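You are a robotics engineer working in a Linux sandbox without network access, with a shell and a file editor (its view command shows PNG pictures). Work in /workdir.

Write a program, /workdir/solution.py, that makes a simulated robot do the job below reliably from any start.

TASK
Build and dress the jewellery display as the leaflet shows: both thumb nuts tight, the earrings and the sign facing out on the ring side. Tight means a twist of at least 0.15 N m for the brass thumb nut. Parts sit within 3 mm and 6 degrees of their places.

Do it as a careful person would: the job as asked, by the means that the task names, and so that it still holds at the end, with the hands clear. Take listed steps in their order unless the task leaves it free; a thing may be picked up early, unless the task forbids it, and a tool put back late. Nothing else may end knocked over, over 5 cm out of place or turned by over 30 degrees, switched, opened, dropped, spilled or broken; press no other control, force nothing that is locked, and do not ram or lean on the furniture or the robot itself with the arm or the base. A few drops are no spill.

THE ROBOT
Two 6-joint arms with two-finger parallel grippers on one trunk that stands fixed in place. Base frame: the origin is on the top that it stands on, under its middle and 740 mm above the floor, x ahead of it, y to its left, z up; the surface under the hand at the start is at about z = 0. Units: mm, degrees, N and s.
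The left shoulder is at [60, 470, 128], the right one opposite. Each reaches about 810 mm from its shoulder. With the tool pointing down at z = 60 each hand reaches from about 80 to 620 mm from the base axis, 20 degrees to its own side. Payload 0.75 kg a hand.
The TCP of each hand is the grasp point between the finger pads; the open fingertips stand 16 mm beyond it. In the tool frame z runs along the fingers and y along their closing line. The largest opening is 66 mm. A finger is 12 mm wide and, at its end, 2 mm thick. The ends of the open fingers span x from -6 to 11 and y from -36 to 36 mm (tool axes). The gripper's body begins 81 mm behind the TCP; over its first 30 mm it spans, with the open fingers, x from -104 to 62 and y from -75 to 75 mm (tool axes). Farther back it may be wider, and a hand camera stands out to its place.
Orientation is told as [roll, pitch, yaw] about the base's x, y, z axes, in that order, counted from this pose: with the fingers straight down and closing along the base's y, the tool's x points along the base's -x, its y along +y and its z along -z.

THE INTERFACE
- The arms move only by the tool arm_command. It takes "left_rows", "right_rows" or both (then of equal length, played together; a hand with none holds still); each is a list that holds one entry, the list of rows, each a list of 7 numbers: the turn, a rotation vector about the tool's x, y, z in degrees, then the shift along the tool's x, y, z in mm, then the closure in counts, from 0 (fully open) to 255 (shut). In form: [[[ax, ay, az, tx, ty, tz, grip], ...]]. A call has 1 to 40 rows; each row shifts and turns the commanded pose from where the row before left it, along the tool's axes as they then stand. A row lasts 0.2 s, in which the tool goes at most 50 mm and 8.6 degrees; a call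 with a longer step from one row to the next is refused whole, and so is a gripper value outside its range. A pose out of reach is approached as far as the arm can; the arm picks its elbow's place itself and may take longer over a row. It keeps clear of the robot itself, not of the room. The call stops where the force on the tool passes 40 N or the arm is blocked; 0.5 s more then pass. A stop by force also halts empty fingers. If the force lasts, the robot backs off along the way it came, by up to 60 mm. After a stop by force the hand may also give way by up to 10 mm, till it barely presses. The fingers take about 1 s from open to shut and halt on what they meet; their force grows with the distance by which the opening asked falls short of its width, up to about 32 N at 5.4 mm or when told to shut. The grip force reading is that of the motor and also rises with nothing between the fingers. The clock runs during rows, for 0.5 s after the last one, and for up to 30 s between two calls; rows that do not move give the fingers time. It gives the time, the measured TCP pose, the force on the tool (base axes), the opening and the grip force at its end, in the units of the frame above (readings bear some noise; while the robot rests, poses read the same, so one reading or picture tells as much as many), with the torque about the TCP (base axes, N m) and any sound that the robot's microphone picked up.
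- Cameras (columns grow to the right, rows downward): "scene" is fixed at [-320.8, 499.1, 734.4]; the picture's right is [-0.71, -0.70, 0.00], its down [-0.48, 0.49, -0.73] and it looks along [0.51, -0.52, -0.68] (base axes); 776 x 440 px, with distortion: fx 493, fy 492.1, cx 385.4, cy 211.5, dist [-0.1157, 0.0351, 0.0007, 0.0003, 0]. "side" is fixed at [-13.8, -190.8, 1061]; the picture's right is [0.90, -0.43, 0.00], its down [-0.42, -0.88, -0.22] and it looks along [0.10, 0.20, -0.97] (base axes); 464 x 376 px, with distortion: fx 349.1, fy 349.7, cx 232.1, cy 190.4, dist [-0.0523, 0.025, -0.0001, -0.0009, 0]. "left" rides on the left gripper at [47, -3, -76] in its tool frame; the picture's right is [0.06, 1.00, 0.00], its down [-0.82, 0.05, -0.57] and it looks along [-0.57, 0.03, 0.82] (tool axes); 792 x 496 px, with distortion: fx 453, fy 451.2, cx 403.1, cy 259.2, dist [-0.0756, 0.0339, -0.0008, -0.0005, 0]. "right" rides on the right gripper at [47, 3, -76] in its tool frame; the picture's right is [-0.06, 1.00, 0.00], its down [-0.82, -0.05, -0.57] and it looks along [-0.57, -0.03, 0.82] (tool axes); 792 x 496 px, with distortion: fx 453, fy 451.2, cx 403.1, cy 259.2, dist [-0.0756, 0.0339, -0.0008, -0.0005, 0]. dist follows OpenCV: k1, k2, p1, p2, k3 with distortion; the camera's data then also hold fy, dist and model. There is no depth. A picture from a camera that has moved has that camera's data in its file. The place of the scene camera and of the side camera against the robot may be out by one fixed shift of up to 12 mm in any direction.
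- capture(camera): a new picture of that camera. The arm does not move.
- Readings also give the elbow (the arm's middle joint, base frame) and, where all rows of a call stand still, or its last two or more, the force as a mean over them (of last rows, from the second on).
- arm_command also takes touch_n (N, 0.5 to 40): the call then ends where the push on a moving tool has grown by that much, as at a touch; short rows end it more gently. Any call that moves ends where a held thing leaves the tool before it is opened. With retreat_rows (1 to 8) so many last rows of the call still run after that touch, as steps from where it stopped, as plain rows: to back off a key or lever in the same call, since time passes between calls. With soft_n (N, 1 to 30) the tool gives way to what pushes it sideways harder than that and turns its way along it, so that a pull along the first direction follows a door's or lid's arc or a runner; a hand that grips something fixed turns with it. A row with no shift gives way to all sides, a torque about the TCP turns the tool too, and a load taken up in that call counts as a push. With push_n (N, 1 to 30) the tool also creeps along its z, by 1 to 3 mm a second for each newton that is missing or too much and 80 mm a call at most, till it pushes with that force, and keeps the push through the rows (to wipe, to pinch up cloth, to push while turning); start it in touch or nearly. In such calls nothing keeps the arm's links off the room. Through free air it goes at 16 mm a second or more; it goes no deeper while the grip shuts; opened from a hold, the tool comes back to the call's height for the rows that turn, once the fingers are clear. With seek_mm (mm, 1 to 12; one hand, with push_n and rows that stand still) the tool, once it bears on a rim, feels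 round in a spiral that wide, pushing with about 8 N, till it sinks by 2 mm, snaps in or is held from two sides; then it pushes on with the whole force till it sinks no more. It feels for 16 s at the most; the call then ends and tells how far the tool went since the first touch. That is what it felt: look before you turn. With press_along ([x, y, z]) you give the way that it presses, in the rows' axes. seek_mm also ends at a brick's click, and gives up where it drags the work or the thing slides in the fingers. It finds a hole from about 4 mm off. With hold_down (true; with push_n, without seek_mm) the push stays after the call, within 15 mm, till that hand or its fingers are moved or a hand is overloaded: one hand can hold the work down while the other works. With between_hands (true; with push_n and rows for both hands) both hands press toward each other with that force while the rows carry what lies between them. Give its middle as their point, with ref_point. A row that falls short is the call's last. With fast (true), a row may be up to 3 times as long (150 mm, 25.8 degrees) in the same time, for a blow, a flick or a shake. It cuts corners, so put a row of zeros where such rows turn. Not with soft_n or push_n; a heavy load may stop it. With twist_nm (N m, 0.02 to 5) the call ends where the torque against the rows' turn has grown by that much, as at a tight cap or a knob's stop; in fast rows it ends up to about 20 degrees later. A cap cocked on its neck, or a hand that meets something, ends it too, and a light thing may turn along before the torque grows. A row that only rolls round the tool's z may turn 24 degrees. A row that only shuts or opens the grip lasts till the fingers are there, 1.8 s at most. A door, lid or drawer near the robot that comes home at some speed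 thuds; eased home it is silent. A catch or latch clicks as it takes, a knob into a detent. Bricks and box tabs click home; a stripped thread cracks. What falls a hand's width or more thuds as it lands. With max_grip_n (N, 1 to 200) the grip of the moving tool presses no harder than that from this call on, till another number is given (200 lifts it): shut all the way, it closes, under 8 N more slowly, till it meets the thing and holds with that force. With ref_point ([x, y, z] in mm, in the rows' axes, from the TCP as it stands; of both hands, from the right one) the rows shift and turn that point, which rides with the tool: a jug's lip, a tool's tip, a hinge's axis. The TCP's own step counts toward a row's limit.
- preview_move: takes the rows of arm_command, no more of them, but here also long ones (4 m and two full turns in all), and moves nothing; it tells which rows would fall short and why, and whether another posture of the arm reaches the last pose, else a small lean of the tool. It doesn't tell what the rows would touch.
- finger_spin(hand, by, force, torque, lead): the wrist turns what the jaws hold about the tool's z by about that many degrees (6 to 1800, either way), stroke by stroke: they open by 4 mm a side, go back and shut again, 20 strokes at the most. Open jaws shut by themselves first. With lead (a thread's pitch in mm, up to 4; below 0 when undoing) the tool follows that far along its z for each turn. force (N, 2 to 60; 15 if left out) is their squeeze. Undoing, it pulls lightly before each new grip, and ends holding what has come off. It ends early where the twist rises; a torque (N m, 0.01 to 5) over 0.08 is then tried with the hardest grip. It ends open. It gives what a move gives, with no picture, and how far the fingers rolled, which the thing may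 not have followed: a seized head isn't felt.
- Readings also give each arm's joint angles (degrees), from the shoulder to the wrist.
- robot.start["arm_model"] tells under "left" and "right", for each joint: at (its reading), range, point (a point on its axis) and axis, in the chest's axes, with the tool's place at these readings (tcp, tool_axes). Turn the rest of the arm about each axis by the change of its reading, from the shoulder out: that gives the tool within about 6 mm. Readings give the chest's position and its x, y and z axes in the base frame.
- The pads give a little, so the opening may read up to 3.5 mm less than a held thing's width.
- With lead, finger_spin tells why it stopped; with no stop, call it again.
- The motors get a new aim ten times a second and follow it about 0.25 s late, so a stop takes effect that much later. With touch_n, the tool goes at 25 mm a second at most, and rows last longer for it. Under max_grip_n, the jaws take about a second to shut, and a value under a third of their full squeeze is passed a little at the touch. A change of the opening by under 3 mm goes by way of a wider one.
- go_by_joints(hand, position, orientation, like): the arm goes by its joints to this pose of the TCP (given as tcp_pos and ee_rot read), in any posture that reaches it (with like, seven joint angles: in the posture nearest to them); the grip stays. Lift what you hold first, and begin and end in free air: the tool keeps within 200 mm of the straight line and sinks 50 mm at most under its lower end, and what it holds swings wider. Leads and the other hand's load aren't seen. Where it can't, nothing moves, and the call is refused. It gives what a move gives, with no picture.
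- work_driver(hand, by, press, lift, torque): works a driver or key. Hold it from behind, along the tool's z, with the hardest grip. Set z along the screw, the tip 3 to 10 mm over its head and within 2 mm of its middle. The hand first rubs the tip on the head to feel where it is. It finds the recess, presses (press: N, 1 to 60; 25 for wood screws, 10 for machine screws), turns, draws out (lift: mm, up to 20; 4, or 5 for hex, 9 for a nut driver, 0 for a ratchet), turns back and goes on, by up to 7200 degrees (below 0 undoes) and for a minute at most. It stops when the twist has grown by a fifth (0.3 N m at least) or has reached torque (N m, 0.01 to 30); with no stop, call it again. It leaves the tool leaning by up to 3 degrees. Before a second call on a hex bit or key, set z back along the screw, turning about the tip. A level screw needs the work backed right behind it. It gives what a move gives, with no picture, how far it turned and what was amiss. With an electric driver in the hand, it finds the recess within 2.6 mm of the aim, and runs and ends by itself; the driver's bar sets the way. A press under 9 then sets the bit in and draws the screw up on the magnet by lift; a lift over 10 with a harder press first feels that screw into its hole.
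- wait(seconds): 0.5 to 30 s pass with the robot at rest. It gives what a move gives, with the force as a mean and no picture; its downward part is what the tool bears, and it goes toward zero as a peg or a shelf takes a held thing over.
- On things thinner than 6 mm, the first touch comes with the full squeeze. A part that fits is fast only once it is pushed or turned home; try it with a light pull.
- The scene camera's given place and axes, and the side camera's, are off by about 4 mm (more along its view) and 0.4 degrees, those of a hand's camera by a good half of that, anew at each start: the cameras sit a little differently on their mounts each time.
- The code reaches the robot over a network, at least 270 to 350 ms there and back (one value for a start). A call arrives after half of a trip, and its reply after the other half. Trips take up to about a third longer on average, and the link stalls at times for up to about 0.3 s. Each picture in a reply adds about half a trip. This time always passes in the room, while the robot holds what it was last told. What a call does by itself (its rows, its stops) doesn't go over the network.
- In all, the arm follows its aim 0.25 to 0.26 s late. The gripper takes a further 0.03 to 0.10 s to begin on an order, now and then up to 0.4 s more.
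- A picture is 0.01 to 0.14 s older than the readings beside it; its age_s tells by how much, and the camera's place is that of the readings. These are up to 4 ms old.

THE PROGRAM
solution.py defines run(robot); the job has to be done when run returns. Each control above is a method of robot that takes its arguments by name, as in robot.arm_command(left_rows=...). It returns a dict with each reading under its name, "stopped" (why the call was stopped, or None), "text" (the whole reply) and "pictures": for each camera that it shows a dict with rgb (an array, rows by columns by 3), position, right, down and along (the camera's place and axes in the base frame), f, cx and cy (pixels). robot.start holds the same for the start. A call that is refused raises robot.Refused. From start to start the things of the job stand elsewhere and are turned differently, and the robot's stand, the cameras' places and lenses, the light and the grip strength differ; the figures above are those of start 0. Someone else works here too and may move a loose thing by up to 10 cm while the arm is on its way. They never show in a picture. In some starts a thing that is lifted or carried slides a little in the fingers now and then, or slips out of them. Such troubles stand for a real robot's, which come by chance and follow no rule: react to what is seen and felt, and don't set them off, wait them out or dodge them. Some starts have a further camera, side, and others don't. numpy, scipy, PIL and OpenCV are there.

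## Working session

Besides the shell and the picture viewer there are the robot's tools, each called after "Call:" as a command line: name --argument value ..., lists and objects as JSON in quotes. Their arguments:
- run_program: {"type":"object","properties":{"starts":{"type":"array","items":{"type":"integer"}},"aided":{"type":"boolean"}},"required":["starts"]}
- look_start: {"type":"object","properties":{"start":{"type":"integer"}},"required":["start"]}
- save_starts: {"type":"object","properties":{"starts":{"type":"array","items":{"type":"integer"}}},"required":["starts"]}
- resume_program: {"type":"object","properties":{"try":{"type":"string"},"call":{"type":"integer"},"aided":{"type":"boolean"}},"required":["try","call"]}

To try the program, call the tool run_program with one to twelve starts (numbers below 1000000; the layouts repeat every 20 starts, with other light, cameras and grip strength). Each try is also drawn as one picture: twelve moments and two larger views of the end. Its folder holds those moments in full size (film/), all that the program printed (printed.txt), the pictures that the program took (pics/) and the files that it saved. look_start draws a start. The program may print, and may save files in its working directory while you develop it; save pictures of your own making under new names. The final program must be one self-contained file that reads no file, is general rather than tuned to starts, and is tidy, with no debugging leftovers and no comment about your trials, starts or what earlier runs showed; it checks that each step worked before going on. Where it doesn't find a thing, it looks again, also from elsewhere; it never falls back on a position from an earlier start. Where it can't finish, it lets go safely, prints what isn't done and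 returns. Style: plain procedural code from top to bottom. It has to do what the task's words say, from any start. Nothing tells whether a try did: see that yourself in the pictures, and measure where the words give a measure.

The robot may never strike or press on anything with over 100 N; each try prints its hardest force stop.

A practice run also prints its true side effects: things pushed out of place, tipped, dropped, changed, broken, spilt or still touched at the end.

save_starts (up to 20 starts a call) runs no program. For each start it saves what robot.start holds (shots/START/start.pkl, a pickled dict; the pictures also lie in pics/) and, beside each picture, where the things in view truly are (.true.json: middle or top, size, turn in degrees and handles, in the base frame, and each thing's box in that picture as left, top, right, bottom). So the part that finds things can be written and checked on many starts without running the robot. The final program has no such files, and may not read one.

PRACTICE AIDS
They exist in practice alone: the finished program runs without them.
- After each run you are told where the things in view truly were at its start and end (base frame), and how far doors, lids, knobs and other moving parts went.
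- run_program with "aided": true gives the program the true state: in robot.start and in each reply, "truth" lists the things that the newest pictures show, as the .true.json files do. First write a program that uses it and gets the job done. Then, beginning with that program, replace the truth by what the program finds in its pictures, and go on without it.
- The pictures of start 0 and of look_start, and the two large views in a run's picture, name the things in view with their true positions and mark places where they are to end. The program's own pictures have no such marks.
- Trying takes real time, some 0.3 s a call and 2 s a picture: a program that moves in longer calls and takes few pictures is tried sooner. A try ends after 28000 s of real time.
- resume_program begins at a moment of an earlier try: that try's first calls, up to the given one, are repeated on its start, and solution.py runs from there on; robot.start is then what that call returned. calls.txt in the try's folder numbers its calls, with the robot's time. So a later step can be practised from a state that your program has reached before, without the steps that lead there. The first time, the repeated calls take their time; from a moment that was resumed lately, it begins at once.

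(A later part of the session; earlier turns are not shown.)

```bash
cd /workdir; cat src/a_geom.py src/b_model.py src/c_vision.py
```

```text
"""Builds and dresses the jewellery display with two arms.

The arms are calibrated on the display base, every part is found by fitting its
shape to the pictures, and each part is then carried to its place, set in and
checked there. Lengths are in mm, angles in degrees, poses are 4 x 4 matrices.
"""
from itertools import permutations, product
from types import SimpleNamespace as Record

import cv2
import numpy as np
from numpy.linalg import inv, norm
from scipy.optimize import least_squares
from scipy.sparse.csgraph import dijkstra
from scipy.spatial import ConvexHull
from scipy.spatial.distance import cdist
from scipy.spatial.transform import Rotation

X, Y, Z = 0, 1, 2


# ---------------------------------------------------------------------------
# Poses
# ---------------------------------------------------------------------------

def shift(x=0.0, y=0.0, z=0.0):
    place = np.stack(np.broadcast_arrays(x, y, z), -1)
    pose = np.tile(np.eye(4), place.shape[:-1] + (1, 1))
    pose[..., :3, 3] = place
    return pose


def turn(axis, degrees):
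    angle = np.radians(degrees)
    pose = np.tile(np.eye(4), np.shape(angle) + (1, 1))
    i, j = (axis + 1) % 3, (axis + 2) % 3
    pose[..., i, i] = pose[..., j, j] = np.cos(angle)
    pose[..., j, i], pose[..., i, j] = np.sin(angle), -np.sin(angle)
    return pose


def from_twist(twist):
    """Pose from a shift followed by a rotation vector."""
    pose = shift(*twist[:3])
    pose[:3, :3] = Rotation.from_rotvec(twist[3:], degrees=True).as_matrix()
    return pose


def to_twist(pose):
    return np.r_[pose[:3, 3], Rotation.from_matrix(pose[:3, :3]).as_rotvec(degrees=True)]


def carry(pose, points):
    """Points (n x 3) moved by a pose, or by each of a stack of poses."""
    return np.asarray(points, float) @ np.swapaxes(pose[..., :3, :3], -1, -2) + pose[..., None, :3, 3]


def heading(pose):
    return np.degrees(np.arctan2(pose[1, 0], pose[0, 0]))


def lean(pose):
    return np.degrees(np.arccos(np.clip(pose[2, 2], -1, 1)))


def spun(pose, angle):
    """The pose turned about the upright through its origin."""
    return shift(*pose[:3, 3]) @ turn(Z, angle) @ shift(*-pose[:3, 3]) @ pose


def wrapped(angle, period=360):
    return (angle + period / 2) % period - period / 2


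def world(node):
    """Pose in the base frame of a thing, hand or picture; each may ride on another."""
    return node.pose if node.on is None else world(node.on) @ node.pose


def rides_on(node, carrier):
    return node is not None and (node is carrier or rides_on(node.on, carrier))


def attach(node, carrier):
    """Let a node ride on another from now on, without moving it."""
    node.pose = world(node) if carrier is None else inv(world(carrier)) @ world(node)
    node.on = carrier


# ---------------------------------------------------------------------------
# Shapes: each is a set of convex solids, with its origin under its middle
# ---------------------------------------------------------------------------

# Colours as they differ from the table's: the ranges of hue, of saturation and of log brightness.
COLOURS = {
    "table": (-180, 180, 0.0, 0.05, -1.0, 1.0),
    "walnut": (-45, -15, 0.08, 1.2, -4.0, -0.6),
    "beech": (-58, -51, 0.34, 0.58, -1.6, 0.4),
    "white": (-56, -40, 0.14, 0.28, -2.3, 1.0),
    "brass": (-80, -65, 0.38, 1.5, -1.8, 0.5),
    "kraft": (-48, -43, 0.48, 0.9, -1.6, -0.4),
    "black": (-180, 180, 0.0, 0.3, -5.0, -1.25),
    "jade": (-160, -112, 0.25, 2.0, -2.5, 0.2),
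    "amber": (-85, -52, 0.25, 3.0, -2.0, 0.6),
    "amethyst": (15, 85, 0.2, 2.0, -3.0, 0.0),
    "turquoise": (168, 200, 0.3, 2.0, -2.0, 0.2),
    "carnelian": (-28, 0, 0.55, 2.5, -3.0, -0.3),
    "lapis": (92, 125, 0.35, 2.0, -3.0, -0.2),
}


def block(xs, ys, zs):
    return np.array(list(product(xs, ys, zs)), float)


def circle(radius, z, x=0.0, y=0.0):
    angles = np.arange(32) * np.pi / 16
    radius = radius * 1.002
    return np.c_[x + radius * np.cos(angles), y + radius * np.sin(angles), np.full(32, z)]


def lathe(*profile):
    return np.vstack([circle(radius, z) for radius, z in profile])


def oblong(length, width, z, x=0.0, y=0.0):
    return np.array([[x + i * length / 2, y + j * width / 2, z] for i, j in ((1, -1), (1, 1), (-1, 1), (-1, -1))])


def make_shape(solids, mouths=(), step=2.0):
    """Points along the edges of the solids (colour, corners) and round their holes, at the foot of the chamfer."""
    edges, hulls, boxes = [], [], []
    for colour, corners in solids:
        hull = ConvexHull(corners)
        hulls.append(np.unique(hull.equations.round(4), axis=0))
        boxes.append((corners.min(0), corners.max(0)))
        for face, neighbours in enumerate(hull.neighbors):
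            for k, other in enumerate(neighbours):
                one, two = hull.equations[face, :3], hull.equations[other, :3]
                if face < other and one @ two < 0.9999:
                    a, b = corners[np.delete(hull.simplices[face], k)]
                    edges.append((a, b, (one, two), one + two, 0.25 * (one + two), one @ two < 0.5, colour))
    up = np.array([0.0, 0.0, 1.0])
    for loop in mouths:
        for a, b in zip(loop, np.roll(loop, -1, 0)):
            inward = np.cross(up, b - a) / norm(b - a)
            edges.append((a, b, (up + inward, up + inward), inward, 1.6 * up, True, solids[0][0]))
    rows = []
    for a, b, faces, outward, proud, sharp, colour in edges:
        count = max(1, round(norm(b - a) / step))
        rows += [(a + (b - a) * (k + 0.5) / count, (b - a) / count, faces, outward, proud,
                  sharp, list(COLOURS).index(colour)) for k in range(count)]
    points, along, faces, outward, proud, sharp, colour = map(np.array, zip(*rows))
    low, high = points.min(0), points.max(0)
    return Record(points=points, along=along, faces=faces, outward=outward, probes=points + proud, sharp=sharp,
                  colour=colour, hulls=hulls, boxes=np.array(boxes), middle=(low + high) / 2,
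                  radius=norm(high - low) / 2, corners=np.vstack([corners for _, corners in solids]))


def finger_shape(side):
    """One finger, with y counted from its tip's inner face."""
    wedge = np.array([[8.4, 0, 16], [-1.3, 0, 16], [8.4, 2.35, 16], [-1.3, 2.35, 16],
                      [16.7, 4.15, -25], [-16.2, 4.15, -25], [16.7, 19.6, -25], [-16.2, 19.6, -25]])
    knuckle = np.array([[x, y, z] for y in (5, 27) for x, z in
                        ((14, -22), (23, -33), (28, -44), (28, -75), (-31, -75), (-31, -38), (-25, -22))], float)
    return [make_shape([("black", corners * [1, side, 1])]) for corners in (wedge, knuckle)]


BASE_TOP = 26.0
HOLES = [(-100, -34), (-45, -34), (10, -34)]
SIGN_SLOT = (82, -34)
SOCKETS = [(-112, 36), (112, 36)]
CARD_SLOTS = [-56, 0, 56]
POST_BODY, NUT_START = 95.0, 117.0             # heights on a post: its shoulder, and a nut as it starts
RINGS = ["jade", "amber", "amethyst"]           # from left to right, as the leaflet shows them
CARDS = ["turquoise", "carnelian", "lapis"]
RACK_SLOTS = [(37, 35), (37, -35), (-48, 35), (-48, -35)]       # the first is the sign's
EAR_DROP = lathe((1.8, -9.6), (5.1, -7), (7, -2.5), (7, 2.5), (5.1, 7), (1.8, 9.6))[::4] * [1, 0.3, 1]

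SHAPES = {
    "base": make_shape([("walnut", block((-135, 135), (-62, 62), (3, BASE_TOP)))],
                       [circle(13.3, 24.7, *at) for at in HOLES] + [oblong(70.8, 3.6, 24.8, *SIGN_SLOT)]
                       + [oblong(20.6, 20.6, 24.7, *at) for at in SOCKETS], step=4),
    "shelf": make_shape([("walnut", block((-130, 130), (-18, 18), (0, 16)))],
                        [circle(3.7, 14.7, x) for x, _ in SOCKETS] + [oblong(47, 2.4, 14.7, x) for x in CARD_SLOTS],
                        step=3),
    "cone": make_shape([("beech", lathe((13, 0), (13, 12))),
                        ("white", lathe((7.9, 12), (7.9, 36), (4.5, 52), (2, 54.6)))]),
    "post": make_shape([("beech", block((-10, 10), (-10, 10), (0, POST_BODY))),
                        ("brass", lathe((3, POST_BODY), (3, 117.8), (1.9, 119)))], step=2.5),
    "nut": make_shape([("brass", lathe((11.05, 0), (12.5, 3.7), (12.5, 13.8), (10.3, 16.8))),
                       ("brass", lathe((10.3, 16.8), (10.5, 16.9)))]),
    "sign": make_shape([("black", block((-35, 35), (-1.5, 1.5), (0, 46)))]),
    "rack": make_shape([("beech", block((-82, 82), (-52, 52), (0, 18)))], step=4),
    "leaflet": make_shape([("white", np.array([[x, y, z] for y in (-210, 210)
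                                               for x, z in ((0, 0), (155, 240), (185, 0))], float))], step=6),
    "pole": make_shape([("black", lathe((56, 0), (56, 110))), ("black", lathe((30, 110), (30, 700)))], step=100),
    "arm foot": make_shape([("black", lathe((105, 0), (105, 14))), ("black", lathe((75, 14), (75, 150)))], step=100),
    "gripper": make_shape([("black", block((-30, 22), (-75, 75), (-100, -76))),
                           ("black", block((-113, 0), (-22, 22), (-137, -93))),
                           ("black", block((-35, 35), (-40, 40), (-220, -100)))], step=20),
    **{stone: make_shape([(stone, lathe((11.4, 0), (12.3, 2.5), (12.3, 6.5), (11.4, 9)))], [circle(9.4, 8.8)])
       for stone in RINGS},
    **{stone: make_shape([("kraft", block((-23, 23), (-0.8, 0.8), (0, 66)))]
                         + [(stone, EAR_DROP + [x, -2.8, 26.2]) for x in (-11, 11)]) for stone in CARDS},
}


# ---------------------------------------------------------------------------
# Pictures, and fitting shapes to them
# ---------------------------------------------------------------------------

def tint(rgb):
    logs = np.log(rgb + 4.0)
    return np.stack([logs[..., 0] - logs[..., 1], logs[..., 2] - logs[..., 1], logs[..., 1]], -1)


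def table_tint(rgb):
    """The table's colour as this camera renders it: that of the bluest of the bright pixels."""
    tints = tint(cv2.resize(rgb, None, fx=0.125, fy=0.125, interpolation=cv2.INTER_AREA)).reshape(-1, 3)
    tints = tints[tints[:, 2] > np.percentile(tints[:, 2], 95) - 0.5]
    blueness = tints[:, 1] - tints[:, 0]
    tints = tints[blueness > np.percentile(blueness, 97) - 0.08]
    return np.r_[np.median(tints[:, :2], 0), np.percentile(tints[:, 2], 80)]


def likeness(tints, colour):
    """How well tints, counted from the table's, match a colour (its number in COLOURS), from 0 to 1."""
    ranges = np.moveaxis(np.array(list(COLOURS.values()), np.float32)[colour], -1, 0)
    middle, half = (ranges[1::2] + ranges[::2]) / 2, (ranges[1::2] - ranges[::2]) / 2
    hue, saturation = np.degrees(np.arctan2(tints[..., 1], tints[..., 0])), np.hypot(tints[..., 0], tints[..., 1])
    beyond = ((np.abs(wrapped(hue - middle[0])) - half[0]) * saturation / 2.0,
              (np.abs(saturation - middle[1]) - half[1]) / 0.05, (np.abs(tints[..., 2] - middle[2]) - half[2]) / 0.2)
    return np.exp(-sum(excess.clip(min=0) ** 2 for excess in beyond))


def make_picture(data, white, pose, on=None):
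    return Record(rgb=data["rgb"], white=white, pose=pose, on=on, screens=[], maps={},
                  focal=np.array([data["f"], data.get("fy", data["f"])]),
                  centre=np.array([data["cx"], data["cy"]]), dist=data.get("dist", [0] * 5))


def to_pixels(picture, points):
    """Pixels of points given in the base frame, and whether each is within the picture."""
    x, y, z = np.moveaxis(carry(inv(world(picture)), points), -1, 0)
    x, y = x / np.maximum(z, 1), y / np.maximum(z, 1)
    k1, k2, p1, p2, _ = picture.dist
    r = np.minimum(x * x + y * y, 2)
    gain = 1 + k1 * r + k2 * r * r
    pixels = np.stack([x * gain + 2 * p1 * x * y + p2 * (r + 2 * x * x),
                       y * gain + 2 * p2 * x * y + p1 * (r + 2 * y * y)], -1) * picture.focal + picture.centre
    size = np.array(picture.rgb.shape[1::-1])
    return pixels, (z > 10) & (np.abs(pixels - size / 2) < size / 2 - 4).all(-1)


def sample(image, pixels):
    pixels = pixels.astype(np.float32)
    return cv2.remap(image, pixels[..., 0], pixels[..., 1], cv2.INTER_LINEAR, borderMode=cv2.BORDER_REPLICATE)


def hidden_by(thing, eye, points, margin):
    """Which points the thing, grown by the margin, hides from the eye."""
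    into = inv(world(thing))
    eye, points = carry(into, [eye])[0], carry(into, points)
    sight = (points - eye) / norm(points - eye, axis=1, keepdims=True)
    near = norm(np.cross(sight, thing.shape.middle - eye), axis=1) < thing.shape.radius + 3
    hidden = np.zeros(len(points), bool)
    for planes in thing.shape.hulls if near.any() else ():
        at_eye = planes[:, :3] @ eye + planes[:, 3] - margin
        at_point = points[near] @ planes[:, :3].T + planes[:, 3] - margin
        crossing = at_eye / (at_eye - at_point + 1e-9)
        enter = np.where(at_eye > 0, np.where(at_point > 0, 2, crossing), 0).max(1)
        leave = np.where((at_eye <= 0) & (at_point > 0), crossing, 1).min(1)
        hidden[near] |= enter < leave
    return hidden


def edges_in_view(thing, picture, depth=np.inf, screened=True):
    """The thing's outline, its sharp edges at least that many pixels inside it, and which points can be seen."""
    shape, pose, eye = thing.shape, world(thing), world(picture)[:3, 3]
    facing = np.einsum("nfk,nk->nf", shape.faces, carry(inv(pose), [eye]) - shape.points) > 0
    outline = facing[:, 0] != facing[:, 1]
    index = np.flatnonzero(outline | (facing[:, 0] & shape.sharp & (depth < np.inf)))
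    index = index[~hidden_by(thing, eye, carry(pose, shape.probes[index]), -0.05)]
    points, outline = carry(pose, shape.points[index]), outline[index]
    pixels, seen = to_pixels(picture, points)
    along = to_pixels(picture, points + 0.1 * shape.along[index] @ pose[:3, :3].T)[0] - pixels
    outward = to_pixels(picture, points + 0.1 * shape.outward[index] @ pose[:3, :3].T)[0] - pixels
    normals = along[:, ::-1] * [1, -1] / (norm(along, axis=1, keepdims=True) + 1e-9)
    normals *= np.where((normals * outward).sum(1) < 0, -1, 1)[:, None]
    if outline.any():
        nearest = np.flatnonzero(outline)[cdist(pixels, pixels[outline]).argmin(1)]
        seen &= outline | (np.abs(((pixels - pixels[nearest]) * normals[nearest]).sum(1)) > depth)
    for other in picture.screens if screened else ():
        if other.name != thing.name and seen.any():
            seen[seen] = ~hidden_by(other, eye, points[seen], 0.8)
    return Record(points=points, pixels=pixels, normals=normals, seen=seen, outline=outline,
                  length=(10 * norm(along, axis=1)).clip(max=20), colour=shape.colour[index])


def edge_candidates(thing, picture, reach):
    """For each edge point in sight, the likeliest steps in the picture within reach (pixels) across the edge."""
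    view = edges_in_view(thing, picture, max(4, reach / 3))
    edges = Record(**{key: value[view.seen] for key, value in vars(view).items()})
    count = len(edges.points)
    edges.share = edges.length @ edges.outline / (view.length @ view.outline + 1e-6)
    edges.offsets = edges.weights = np.zeros((count, 4))
    if count == 0:
        return edges
    steps = np.arange(-reach - 3, reach + 4)
    across = edges.pixels[:, None] + steps[:, None] * edges.normals[:, None]
    aside = (edges.normals[:, ::-1] * [1, -1])[:, None]
    image = picture.rgb.astype(np.float32)
    profile = np.mean([sample(image, across + k * aside) for k in (-1.5, -0.5, 0.5, 1.5)], 0)
    slope = norm(profile[:, 3:-1] - profile[:, 1:-3], axis=2)
    before, peak, after = slope[:, :-2], slope[:, 1:-1], slope[:, 2:]
    contrast = (peak / (0.07 * profile[:, 3:-3].mean(2) + 3)) ** 2
    tints = tint(profile) - picture.white
    own, table = likeness(tints, edges.colour[:, None]), likeness(tints, list(COLOURS).index("table"))
    change = np.maximum(own[:, :-6] * (1 - 0.6 * own[:, 6:]), 0.7 * (table[:, 6:] - table[:, :-6]))
    plausible = np.where(edges.outline[:, None], change, 1 - np.maximum(table[:, 6:], table[:, :-6]))
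    weights = ((peak >= before) & (peak > after)) * contrast / (1 + contrast) * (0.15 + 0.85 * plausible)
    offsets = steps[3:-3] + 0.5 * (before - after) / np.minimum(before - 2 * peak + after, -1e-3)
    best = np.argsort(-weights, 1)[:, :4]
    edges.weights = np.take_along_axis(weights, best, 1)
    edges.offsets = np.where(edges.weights > 0, np.take_along_axis(offsets, best, 1), 0)
    return edges


def edge_rates(edges, thing, picture, free):
    """How many pixels each edge point moves across its edge for each twist component of each free node."""
    nudged = to_pixels(picture, edges.points[:, None] + 0.01 * np.eye(3))[0]
    gradient = ((nudged - edges.pixels[:, None]) * edges.normals[:, None]).sum(2) * 100
    columns = []
    for node, _ in free:
        pose = world(node)
        local = gradient @ pose[:3, :3]
        sign = int(rides_on(thing, node)) - int(rides_on(picture, node))
        columns.append(sign * np.c_[local, np.radians(np.cross(carry(inv(pose), edges.points), local))])
    return np.hstack(columns)


def fit(things, pictures, free, reaches):
    """Move the free nodes, each a (node, spread of its twist), till the things' edges lie on the pictures'.

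    Several guesses within the spread are refined side by side, and the one that explains most edges wins.
    """
    spread = np.concatenate([sd for _, sd in free]).astype(float)
    origins = [node.pose for node, _ in free]
    state, information = np.zeros(len(spread)), np.eye(len(spread))
    random = np.random.default_rng(0)
    for reach in reaches:
        found = [(edge_candidates(thing, picture, reach), thing, picture) for thing in things for picture in pictures]
        rates = np.vstack([edge_rates(*entry, free) for entry in found]) * spread
        if len(rates) < 6:
            break
        offsets = np.vstack([edges.offsets for edges, _, _ in found]) + (rates @ state)[:, None]
        weights = np.vstack([edges.weights for edges, _, _ in found])
        worth = np.concatenate([edges.length.clip(max=8) / 8 * np.where(edges.outline, 1, 0.5 if reach > 3 else 0.03)
                                for edges, _, _ in found])
        scatter = random.normal(size=(40 if reach > 3 else 1, len(spread)))
        scatter *= np.minimum(1.5, 0.5 * reach / (np.sqrt((rates ** 2).mean(0)) + 1e-9))
        scatter[0] = 0
        guesses = state + scatter
        for blur in np.geomspace(max(1.2, reach / 4), 1.2 if reach > 7 else 0.7, 9):
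            misses = offsets - (guesses @ rates.T)[..., None]
            belief = weights * np.exp(-0.5 * (misses / blur) ** 2)
            total = belief.sum(2) + 0.1
            pull = belief * (worth / total)[..., None] / blur ** 2
            normal = np.swapaxes(rates * pull.sum(2)[..., None], 1, 2) @ rates + np.eye(len(spread))
            guesses = np.linalg.solve(normal, ((pull * offsets).sum(2) @ rates)[..., None])[..., 0]
        best = np.argmax(np.log(total) @ worth - 0.5 * (guesses ** 2).sum(1))
        state, information = guesses[best], normal[best]
        for (node, _), origin, twist in zip(free, origins, (state * spread).reshape(-1, 6)):
            node.pose = origin @ from_twist(twist)
    return inv(information) * np.outer(spread, spread)


def support(thing, pictures):
    """The share of the thing's outline in sight that the pictures bear out, and how much of it is in sight."""
    found = [edge_candidates(thing, picture, 3) for picture in pictures]
    borne = sum((e.weights * (np.abs(e.offsets) < 1.6)).max(1) @ (e.length * e.outline) for e in found)
    return borne / (sum(e.length @ e.outline for e in found) + 10), max(e.share for e in found)


def blind_map(picture):
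    """1 where the picture shows the room, 0 where a gripper is in the way."""
    if "clear" not in picture.maps:
        size = picture.rgb.shape[1::-1]
        grid = np.stack(np.meshgrid(np.arange(4.0, size[0], 8), np.arange(4.0, size[1], 8)), -1)
        rays = cv2.undistortPoints(((grid - picture.centre) / picture.focal).reshape(-1, 1, 2), np.eye(3),
                                   np.array(picture.dist, float))[:, 0]
        points = carry(world(picture), 450 * np.c_[rays, np.ones(len(rays))])
        hidden = np.any([hidden_by(screen, world(picture)[:3, 3], points, 0.8)
                         for screen in picture.screens if screen.kind == "gripper"], 0)
        picture.maps["clear"] = cv2.resize(np.uint8(~hidden).reshape(grid.shape[:2]), size)
    return picture.maps["clear"]


def colour_map(picture, colour):
    if colour not in picture.maps:
        tints = tint(cv2.GaussianBlur(picture.rgb.astype(np.float32), (0, 0), 0.8)) - picture.white.astype(np.float32)
        picture.maps[colour] = (255 * cv2.GaussianBlur(likeness(tints, colour), (0, 0), 0.8)).astype(np.uint8)
    return picture.maps[colour]


def contrast_scores(thing, pictures, shifts, band):
    """For each shift of the thing, how much more of its colour lies just inside its outline than just outside."""
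    gained, sighted = np.zeros(len(shifts)), np.zeros(len(shifts))
    corners = carry(world(thing), thing.shape.points[::len(thing.shape.points) // 12]) + shifts[::11, None]
    for picture in pictures:
        if not to_pixels(picture, corners)[1].any():
            continue
        view = edges_in_view(thing, picture, screened=False)
        lengths = np.cumsum(view.length)
        if not view.outline.any():
            continue
        chosen = np.searchsorted(lengths, (np.arange(40) + 0.5) / 40 * lengths[-1])
        pixels, seen = to_pixels(picture, view.points[chosen] + shifts[:, None])
        seen = seen * sample(blind_map(picture), pixels)
        step = view.normals[chosen] * band * picture.focal[0] / norm(view.points.mean(0) - world(picture)[:3, 3])
        for colour in set(view.colour[chosen]):
            own, image = view.colour[chosen] == colour, colour_map(picture, colour)
            inside, outside = (sample(image, pixels[:, own] + k * step[own]) / 255 for k in (-1, 1.3))
            gained += ((inside - outside) * seen[:, own]).sum(1) / 40
        sighted += seen.mean(1)
    return gained / (sighted + 0.2)


def footing(thing):
    """A point under the thing's middle, a little above what it rests on."""
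    middle, corners = carry(thing.pose, [thing.shape.middle]), carry(thing.pose, thing.shape.corners)
    return np.c_[middle[:, :2], corners[:, 2].min() + 7]


def sweep(thing, pictures, poses, span, step, avoid=()):
    """Put the thing where its colours match best, within the span of one of the poses; give that match."""
    line = np.arange(-(span // step), span // step + 1) * step
    shifts = np.array(list(product(line, line, [0])), float)
    results = []
    for thing.pose in poses:
        scores = contrast_scores(thing, pictures, shifts, max(1.6, 0.6 * step))
        places = footing(thing) + shifts
        for other in avoid:
            if norm(world(other)[:2, 3] - thing.pose[:2, 3]) < 2 * (span + other.shape.radius):
                scores[gaps_to(other, places) < 6] = -1
        results.append((scores.max(), shift(*shifts[scores.argmax()]) @ thing.pose))
    score, thing.pose = max(results, key=lambda result: result[0])
    return score
```

```bash
cd /workdir; cat src/d_motion.py
```

```text
# ---------------------------------------------------------------------------
# The arms: kinematics, clearance and moves
# ---------------------------------------------------------------------------

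ELBOW = (59.5, 0.0, 300.0)
FOREARM, TOOL = 300.0, 199.75
WRIST_REACH, MOTOR_REACH = 595.0, 598.0                     # from the shoulder: truly, and as the motors tell it
JOINT_LIMITS = np.array([[-150, 150], [-90, 66], [24, 168], [-150, 150], [15, 121], [-166, 166]])
MOTOR_LIMITS = np.array([[-174, 174], [-103, 69], [22, 177], [-174, 174], [5, 125], [-174, 174]])
JOINT_SAG = np.array([0, 2.3, 1.8, 2.4, 1.6, 0])            # under the arm's weight, for each metre of lever
JOINT_SWING = np.array([0.9, -2.4, -1.8, 1.05, 0.9, 1.2])   # from where each joint comes to an exact place
JOINT_PLAY = np.array([0.26, -0.68, -0.33, 0.13, 0.03, 0.26])       # how far short of its aim friction then stops it
JOINT_RATES = np.array([25, 25, 30, 40, 40, 40])            # about how far each joint gets in a second
DOWN = turn(Y, 180)
PINCH = shift(3.3, 0, 13)                                   # the spot between the pads that holds a part
ROW_GRAIN = np.repeat([10, 100], 3)                         # the robot rounds a row to so many steps a unit
FULL_OPENING = 66.0
BEARING = 11.0                                              # N; over this push from below, the hand is in touch
SIDE_ROOM = 578.0                                           # the arms stay this near the middle line

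JOB = Record()                                              # what is known of the robot and the things; see set_up


class Trouble(Exception):
    """A step didn't work out."""


def make_thing(name, kind, pose, on=None, shape=None):
    return Record(name=name, kind=kind, shape=shape or SHAPES[kind], pose=pose, on=on)


def lose(thing):
    JOB.things.remove(thing)
    JOB.missing.append(thing)


def make_seat(on, pose, depth):
    """A place for a part, on a thing or on the table, into which it sinks by that depth."""
    return Record(on=on, pose=pose, depth=depth)


def make_hand(name, side, start):
    hand = Record(name=name, side=side, shoulder=np.array([60, 470 * side, 128.0]), on=None, pose=None,
                  offsets=np.zeros(6), stand=np.zeros(3), lag=np.zeros(6), skews=[],
                  closure=0, held=None, taken=None, aim=None, target=None)
    data = start["pictures"][name]
    hand.read_mount = hand.mount = camera_pose({
        "position": [47.2, -3 * side, -75.9], "right": [0.06 * side, 0.9982, 0],
        "down": [-0.817, 0.049 * side, -0.5746], "along": [-0.5736, 0.0345 * side, 0.8184]})
    hand.white, hand.lens = table_tint(data["rgb"]), data
    hand.pinch = Record(name=name + " pinch", pose=PINCH, on=hand)
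    hand.jaws = [Record(name=name + " jaw", side=k, pose=None, on=hand) for k in (-1, 1)]
    hand.body = [make_thing(name + " finger", "gripper", np.eye(4), jaw, shape)
                 for jaw in hand.jaws for shape in finger_shape(jaw.side)]
    hand.body.append(make_thing(name + " gripper", "gripper", np.eye(4), hand))
    return hand


def other_hand(hand):
    return JOB.hands[hand is JOB.hands[0]]


def read_pose(name, reply):
    roll, pitch, yaw = reply[name + "_ee_rot"]
    return shift(*reply[name + "_tcp_pos"]) @ turn(Z, yaw) @ turn(Y, pitch) @ turn(X, roll) @ DOWN


def camera_pose(data):
    pose = shift(*data["position"])
    pose[:3, :3] = Rotation.from_matrix(np.array([data["right"], data["down"], data["along"]]).T).as_matrix()
    return pose


def arm_frames(hand, joints):
    """Poses of the elbow, the wrist and the tool, for one posture or a stack of them."""
    q = np.moveaxis(np.asarray(joints), -1, 0)
    elbow = shift(*hand.shoulder) @ turn(Z, q[0]) @ turn(Y, q[1]) @ shift(*ELBOW)
    wrist = elbow @ turn(Y, q[2]) @ shift(z=FOREARM)
    return elbow, wrist, wrist @ turn(Z, q[3]) @ turn(Y, q[4]) @ turn(Z, q[5]) @ shift(z=TOOL)


def tool_pose(hand, joints):
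    return arm_frames(hand, joints)[2]


def arm_joints(hand, pose, least_bend=12.0):
    """The posture for a tool pose, or a stack of them; beyond its reach the arm points at the pose."""
    wrist = pose[..., :3, 3] - TOOL * pose[..., :3, 2] - hand.shoulder
    upper, crank = norm(ELBOW), np.arctan2(ELBOW[0], ELBOW[2])
    cosine = ((wrist ** 2).sum(-1) - upper ** 2 - FOREARM ** 2) / (2 * upper * FOREARM)
    bend = np.arccos(np.clip(cosine, -1, np.cos(np.radians(least_bend))))
    waist = np.arctan2(wrist[..., 1], wrist[..., 0])
    shoulder = (np.arctan2(norm(wrist[..., :2], axis=-1), wrist[..., 2]) - crank
                - np.arctan2(FOREARM * np.sin(bend), upper + FOREARM * np.cos(bend)))
    m = turn(Y, -np.degrees(shoulder + bend + crank)) @ turn(Z, -np.degrees(waist)) @ pose
    return np.degrees(np.stack([waist, shoulder, bend + crank, np.arctan2(m[..., 1, 2], m[..., 0, 2]),
                                np.arccos(np.clip(m[..., 2, 2], -1, 1)), np.arctan2(m[..., 2, 1], -m[..., 2, 0])], -1))


def within_reach(hand, pose):
    """The tool pose, or a stack of them, leant about the pinch by as much as the arm needs to reach it."""
    length = TOOL + PINCH[2, 3]
    for shoulder, reach in (hand.shoulder, WRIST_REACH), (hand.shoulder + hand.stand, MOTOR_REACH):
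        x, y, z = np.moveaxis(carry(inv(pose @ PINCH), [shoulder])[..., 0, :], -1, 0)
        distance, bearing = norm([x, y, z], axis=0), np.degrees(np.arctan2(y, x))
        widest = np.arccos(np.clip((distance ** 2 + length ** 2 - reach ** 2) / (2 * distance * length), -1, 1))
        excess = np.degrees(np.arccos(-z / distance) - widest).clip(min=0)
        pose = pose @ PINCH @ turn(Z, bearing) @ turn(Y, -excess) @ turn(Z, -bearing) @ inv(PINCH)
    return pose


def true_joints(hand, reading):
    """The arm's true posture, from the tool pose that its motors tell."""
    return arm_joints(hand, shift(*hand.stand) @ reading, 0) + hand.offsets


def reading_at(hand, joints):
    return shift(*-hand.stand) @ tool_pose(hand, np.asarray(joints) - hand.offsets)


def motor_joints(hand, joints):
    """What the motors read in that posture; with the arm nearly stretched, this differs much from the truth."""
    return arm_joints(hand, reading_at(hand, joints), 11)


def joint_margin(hand, joints):
    return np.min([np.minimum(angles - limits[:, 0], limits[:, 1] - angles)
                   for angles, limits in ((joints, JOINT_LIMITS), (motor_joints(hand, joints), MOTOR_LIMITS))], (0, -1))


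def note_pose(hand, reading):
    hand.reading, hand.joints = reading, true_joints(hand, reading)
    hand.pose = tool_pose(hand, hand.joints)


def note_readings(reply):
    for hand in JOB.hands:
        note_pose(hand, read_pose(hand.name, reply))
        hand.width = FULL_OPENING if reply[hand.name + "_width"] > 65 else reply[hand.name + "_width"]
        hand.force = np.array(reply[hand.name + "_wrist_force"])
        hand.torque = np.array(reply[hand.name + "_wrist_torque"])
        for jaw in hand.jaws:
            jaw.pose = shift(y=jaw.side * hand.width / 2)


def arm_balls(hand, joints, width):
    """Balls (centres for each posture, radii) that enclose the fingers, the gripper and the arm."""
    balls = [(x, k * (width / 2 + y), 16 - back, 0.5) for k in (-1, 1) for back in (0.5, 6, 12, 19, 27, 36)
             for x in (8 + 0.2 * back, 3.5 - 0.08 * back, -1 - 0.36 * back) for y in (0.1 * back, 2 + 0.42 * back)]
    balls += [(x, k * (width / 2 + 15), z, 16) for k in (-1, 1) for x in (-18, 12) for z in (-38, -60)]
    balls += [(x, y, -88, 22) for x in (-16, 8) for y in (-62, -32, 0, 32, 62)]
    balls += [(49, 0, -85, 22), (-92, 0, -115, 38), (-55, 0, -118, 32), (0, 0, -125, 48), (0, 0, -165, 45)]
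    groups = [np.array([(-59.5, 0, z, 45) for z in (0, -50)] + [(0, 0, 0, 45)], float),
              np.array([(0, 0, z, 40) for z in range(0, -300, -45)], float), np.array(balls)]
    centres = [carry(frame, group[:, :3]) for frame, group in zip(arm_frames(hand, joints), groups)]
    return np.concatenate(centres, -2), np.concatenate([group[:, 3] for group in groups])


def gaps_to(thing, points):
    """Distance of points from a thing, whose solids are taken as blocks, wedges or drums."""
    local, gaps = carry(inv(world(thing)), points), []
    for (low, high), planes in zip(thing.shape.boxes, thing.shape.hulls):
        offset, half = np.abs(local - (low + high) / 2), (high - low) / 2
        if len(planes) > 30 and np.isclose(half[0], half[1]):
            offset, half = np.stack([norm(offset[..., :2], axis=-1), offset[..., 2]], -1), half[1:]
        gaps.append(norm((offset - half).clip(min=0), axis=-1) + (offset - half).max(-1).clip(max=0))
        if len(planes) == 5:
            gaps[-1] = np.maximum(gaps[-1], (local @ planes[:, :3].T + planes[:, 3]).max(-1))
    return np.min(gaps, 0)


def clearance(hand, joints, width, load=None, skip=(), beside=(), floor=0.0):
    """For each posture, the least gap (up to 60 mm) to the table, the things and the other arm's postures."""
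    centres, radii = arm_balls(hand, np.atleast_2d(joints), width)
    if load is not None:
        skin = load.shape.points[load.shape.sharp]
        skin = carry(inv(hand.pose) @ world(load), skin[::len(skin) // 90 + 1])
        centres = np.concatenate([centres, carry(tool_pose(hand, np.atleast_2d(joints)), skin)], 1)
        radii = np.r_[radii, np.ones(len(skin))]
    radii = np.broadcast_to(radii, centres.shape[:2])
    gaps = (np.minimum(centres[..., 2] - floor, SIDE_ROOM - np.abs(centres[..., 1])) - radii).clip(max=60)
    for thing in JOB.things:
        if thing is not load and thing not in skip:
            middle = carry(world(thing), [thing.shape.middle])
            near = norm(centres - middle, axis=-1) - radii < thing.shape.radius + 60
            gaps[near] = np.minimum(gaps[near], gaps_to(thing, centres[near]) - radii[near])
    for posture in beside:
        others, sizes = arm_balls(other_hand(hand), posture, FULL_OPENING)
        between = cdist(centres.reshape(-1, 3), others) - sizes
        gaps = np.minimum(gaps, between.min(1).reshape(gaps.shape) - radii - 20)
    overhead = norm((arm_frames(hand, joints)[1][..., :3, 3] - hand.shoulder)[..., :2], axis=-1)
    return np.minimum(gaps.min(1), overhead - 90)       # over its shoulder, the wrist can't be steered


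def sag(hand, joints):
    heights = tool_pose(hand, np.asarray(joints)[..., None, :] + 0.01 * np.eye(7, 6))[..., 2, 3]
    return JOINT_SAG * np.degrees(heights[..., 6:] - heights[..., :6]) / 10


def note_aim(hand, aim):
    """Take this as the commanded pose; the target is the posture in which it leaves the arm."""
    hand.aim, hand.target = aim, true_joints(hand, aim)
    for _ in range(5):
        hand.target = true_joints(hand, aim) + sag(hand, hand.target)


def send(hand, postures):
    """Lead the arm through the postures, a row for each; tell why it stopped, if it did."""
    poses = tool_pose(hand, motor_joints(hand, postures - sag(hand, postures)).clip(*MOTOR_LIMITS.T))
    for batch in np.array_split(poses, -(-len(poses) // 40)):
        rows, aim = [], hand.aim
        for pose in batch:
            step = np.round(to_twist(inv(aim) @ pose) * ROW_GRAIN) / ROW_GRAIN
            rows.append([*map(float, np.roll(step, 3)), int(hand.closure)])
            aim = aim @ from_twist(step)
        reply = JOB.robot.arm_command(**{hand.name + "_rows": [rows]})
        stopped = reply["stopped"] or ("out of reach" if "out of reach" in reply["text"] else None)
        note_readings(reply)
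        note_aim(hand, reading_at(hand, hand.joints - sag(hand, hand.joints)) if stopped else aim)
        if stopped:
            return stopped
    return None


def take_charge(hand):
    """Send the hand to a given pose near by, which makes its commanded pose known."""
    place = [round(value) for value in hand.reading[:3, 3] + [0, 20 * hand.side, 20]]
    note_readings(JOB.robot.go_by_joints(hand=hand.name, position=place, orientation=[0, 0, 0]))
    note_aim(hand, shift(*place) @ DOWN)


def command(hand, postures):
    stopped = send(hand, postures)
    part = hand.held
    if part and ("left the tool" in (stopped or "") or hand.width < HOLDS[part.kind].width - 8):
        lose(part)
        hand.held = None
        raise Trouble("the %s has slipped out of the fingers" % part.kind)
    if stopped:
        raise Trouble(stopped)


def ramp(hand, start, end, pace=1.0):
    """Postures from one to another that start and end gently and keep within what a row may do."""
    poses = tool_pose(hand, np.linspace(start, end, 9))
    steps = np.array([to_twist(step) for step in inv(poses[:-1]) @ poses[1:]])
    rows = 8 * max(norm(steps[:, :3], axis=1).max() / 45, norm(steps[:, 3:], axis=1).max() / 8.2) / pace
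    count = int(np.ceil(rows)) + 2
    speeds = np.minimum(np.minimum(np.arange(1, count + 1), np.arange(count, 0, -1)), 3)
    return start + (end - start) * np.cumsum(speeds)[:, None] / speeds.sum()


def plan_route(hand, goal, leeway):
    """Postures that lead to the goal and keep well clear of everything but at the two ends; None if there are none."""
    ends, beside = np.array([hand.joints, goal]), [other_hand(hand).joints]
    end_gaps = clearance(hand, ends, hand.width, hand.held, beside=beside)

    def shortfall(postures):
        away = cdist(tool_pose(hand, postures)[:, :3, 3], tool_pose(hand, ends)[:, :3, 3])
        wanted = (end_gaps - 0.2 * np.abs(end_gaps) - 1 + 0.25 * (away - 30).clip(min=0)).min(1)
        gaps = clearance(hand, postures, hand.width, hand.held, beside=beside)
        return np.maximum(wanted.clip(max=25) - gaps, 0.08 * (wanted.clip(max=45) - gaps)).clip(min=0)

    raised = arm_joints(hand, shift(z=[[30], [60], [95], [135], [190], [250]]) @ tool_pose(hand, ends), 20)
    scattered = np.linspace(*ends, 70) + JOB.random.normal([0, -15, 0, 0, 0, 0], [15, 15, 20, 15, 15, 30], (70, 6))
    stops = np.vstack([*(ends + wrapped(raised - ends)), scattered]).clip(*JOINT_LIMITS.T)
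    stops = np.vstack([ends, stops[shortfall(stops) < 6]])
    costs, shortfalls = cdist(stops / JOINT_RATES, stops / JOINT_RATES) + 0.6, {}
    while True:
        route, previous = [1], dijkstra(costs, indices=0, return_predecessors=True)[1]
        while route[0] != 0:
            route.insert(0, previous[route[0]])
        legs = list(zip(route, route[1:]))
        if all(leg in shortfalls for leg in legs):
            break
        for a, b in set(legs) - set(shortfalls):
            count = int(np.abs((stops[b] - stops[a]) * [10, 10, 7, 5, 5, 2.5]).max() / 20) + 3
            shortfalls[a, b] = shortfall(np.linspace(stops[a], stops[b], count)).max()
            costs[a, b] += 2 * shortfalls[a, b]
    if max(shortfalls[leg] for leg in legs) > 2 or len(shortfalls) > 300: log("route", len(legs), len(shortfalls), [shortfalls[leg] for leg in legs], end_gaps)
    return list(stops[route[1:]]) if max(shortfalls[leg] for leg in legs) < leeway else None


def follow(hand, route):
    hand.lag = np.zeros(6)
    command(hand, np.vstack([ramp(hand, a, b) for a, b in zip([hand.target] + route, route)] + 2 * route[-1:]))


def travel(hand, goal):
    route = plan_route(hand, goal, 10) or plan_route(hand, goal, 15)
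    if route is None:
        raise Trouble("no clear way for the %s arm" % hand.name)
    follow(hand, route)


def travel_to(hand, pose):
    travel(hand, arm_joints(hand, within_reach(hand, pose)))


def closure_for(width):
    return round(max(0, FULL_OPENING - width) / FULL_OPENING * 255)


def set_fingers(hand, closure):
    hand.closure = closure
    note_readings(JOB.robot.arm_command(**{hand.name + "_rows": [[[0, 0, 0, 0, 0, 0, closure]]]}))


def relax(hand, weight=0.6):
    """Aim the arm at where it is, so that it bears down with only that share of its friction."""
    command(hand, ramp(hand, hand.target, hand.joints - JOINT_PLAY * [0, weight, 0, 0, 0, 0]))


def glide(hand, goal, speed, wiggle=0.0):
    """Lead the tool along a straight line, with each joint's aim ahead by what its friction takes.

    With a wiggle, the wrist stirs the fingertips in a spiral that grows to that radius.
    """
    start = tool_pose(hand, hand.joints)
    twist = to_twist(inv(start) @ goal)
    count = int(max(norm(twist[:3]) / (0.2 * speed), norm(twist[3:]) / 3)) + 1
    path = arm_joints(hand, np.array([start @ from_twist(twist * min(1, (k + 1) / count)) for k in range(count + 1)]))
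    path += np.abs(JOINT_PLAY) * np.tanh((path[-1] - hand.joints) / 0.5)
    spiral = np.degrees(wiggle / TOOL) * np.linspace(0.2, 1, count) * np.exp(1.1j * np.arange(count))
    path[:-1, 3:5] += np.c_[spiral.real / np.sin(np.radians(hand.joints[4])), spiral.imag]
    command(hand, path)


def swung_to(hand, joints, goal, tips):
    """The posture in which the shoulder alone has brought the tips (points on the tool) to their height at the goal."""
    for _ in range(3):
        place, wanted = carry(np.array([tool_pose(hand, joints), goal]), tips).mean(1)
        joints = joints + [0, np.degrees((place - wanted)[2] / norm((place - hand.shoulder)[:2])), 0, 0, 0, 0]
    return joints


def landing_miss(hand, goal, tips):
    """How far from their goal the tips would land if the shoulder alone lowered them."""
    return norm(carry(tool_pose(hand, swung_to(hand, hand.joints, goal, tips)) - goal, tips), axis=1).max()


def settle(hand, goal, tips, tolerance, hover=0):
    """Bring the tips to their goal, or that far above it. Each joint comes from the same side each time."""
    posture = swung_to(hand, arm_joints(hand, goal), shift(z=hover) @ goal, tips)
    for attempt in range(12):
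        path = posture + hand.lag - JOINT_PLAY + np.outer([1, 0.75, 0.5, 0.25, 0, 0], JOINT_SWING)
        command(hand, np.vstack([ramp(hand, hand.target, path[0])[1:], path]))
        hand.lag = (hand.lag + (posture - hand.joints) * max(0.25, 0.7 / (1 + attempt))).clip(-1.5, 1.5)
        miss = landing_miss(hand, goal, tips) if hover else norm(carry(hand.pose - goal, tips))
        log("settle", miss, hand.joints - posture, hand.lag)
        if miss < tolerance * (1 + attempt / 10) or hand.force[2] > BEARING:
            return


def lower(hand, goal, tips):
    """Lower the tips by the shoulder alone, while friction holds the other joints where they have settled."""
    start, way = hand.joints - JOINT_PLAY * [0, 1, 0, 0, 0, 0], swung_to(hand, hand.joints, goal, tips) - hand.joints
    command(hand, start + np.outer([0, 0.3, 0.6, 0.8, 1, 1], way))
```

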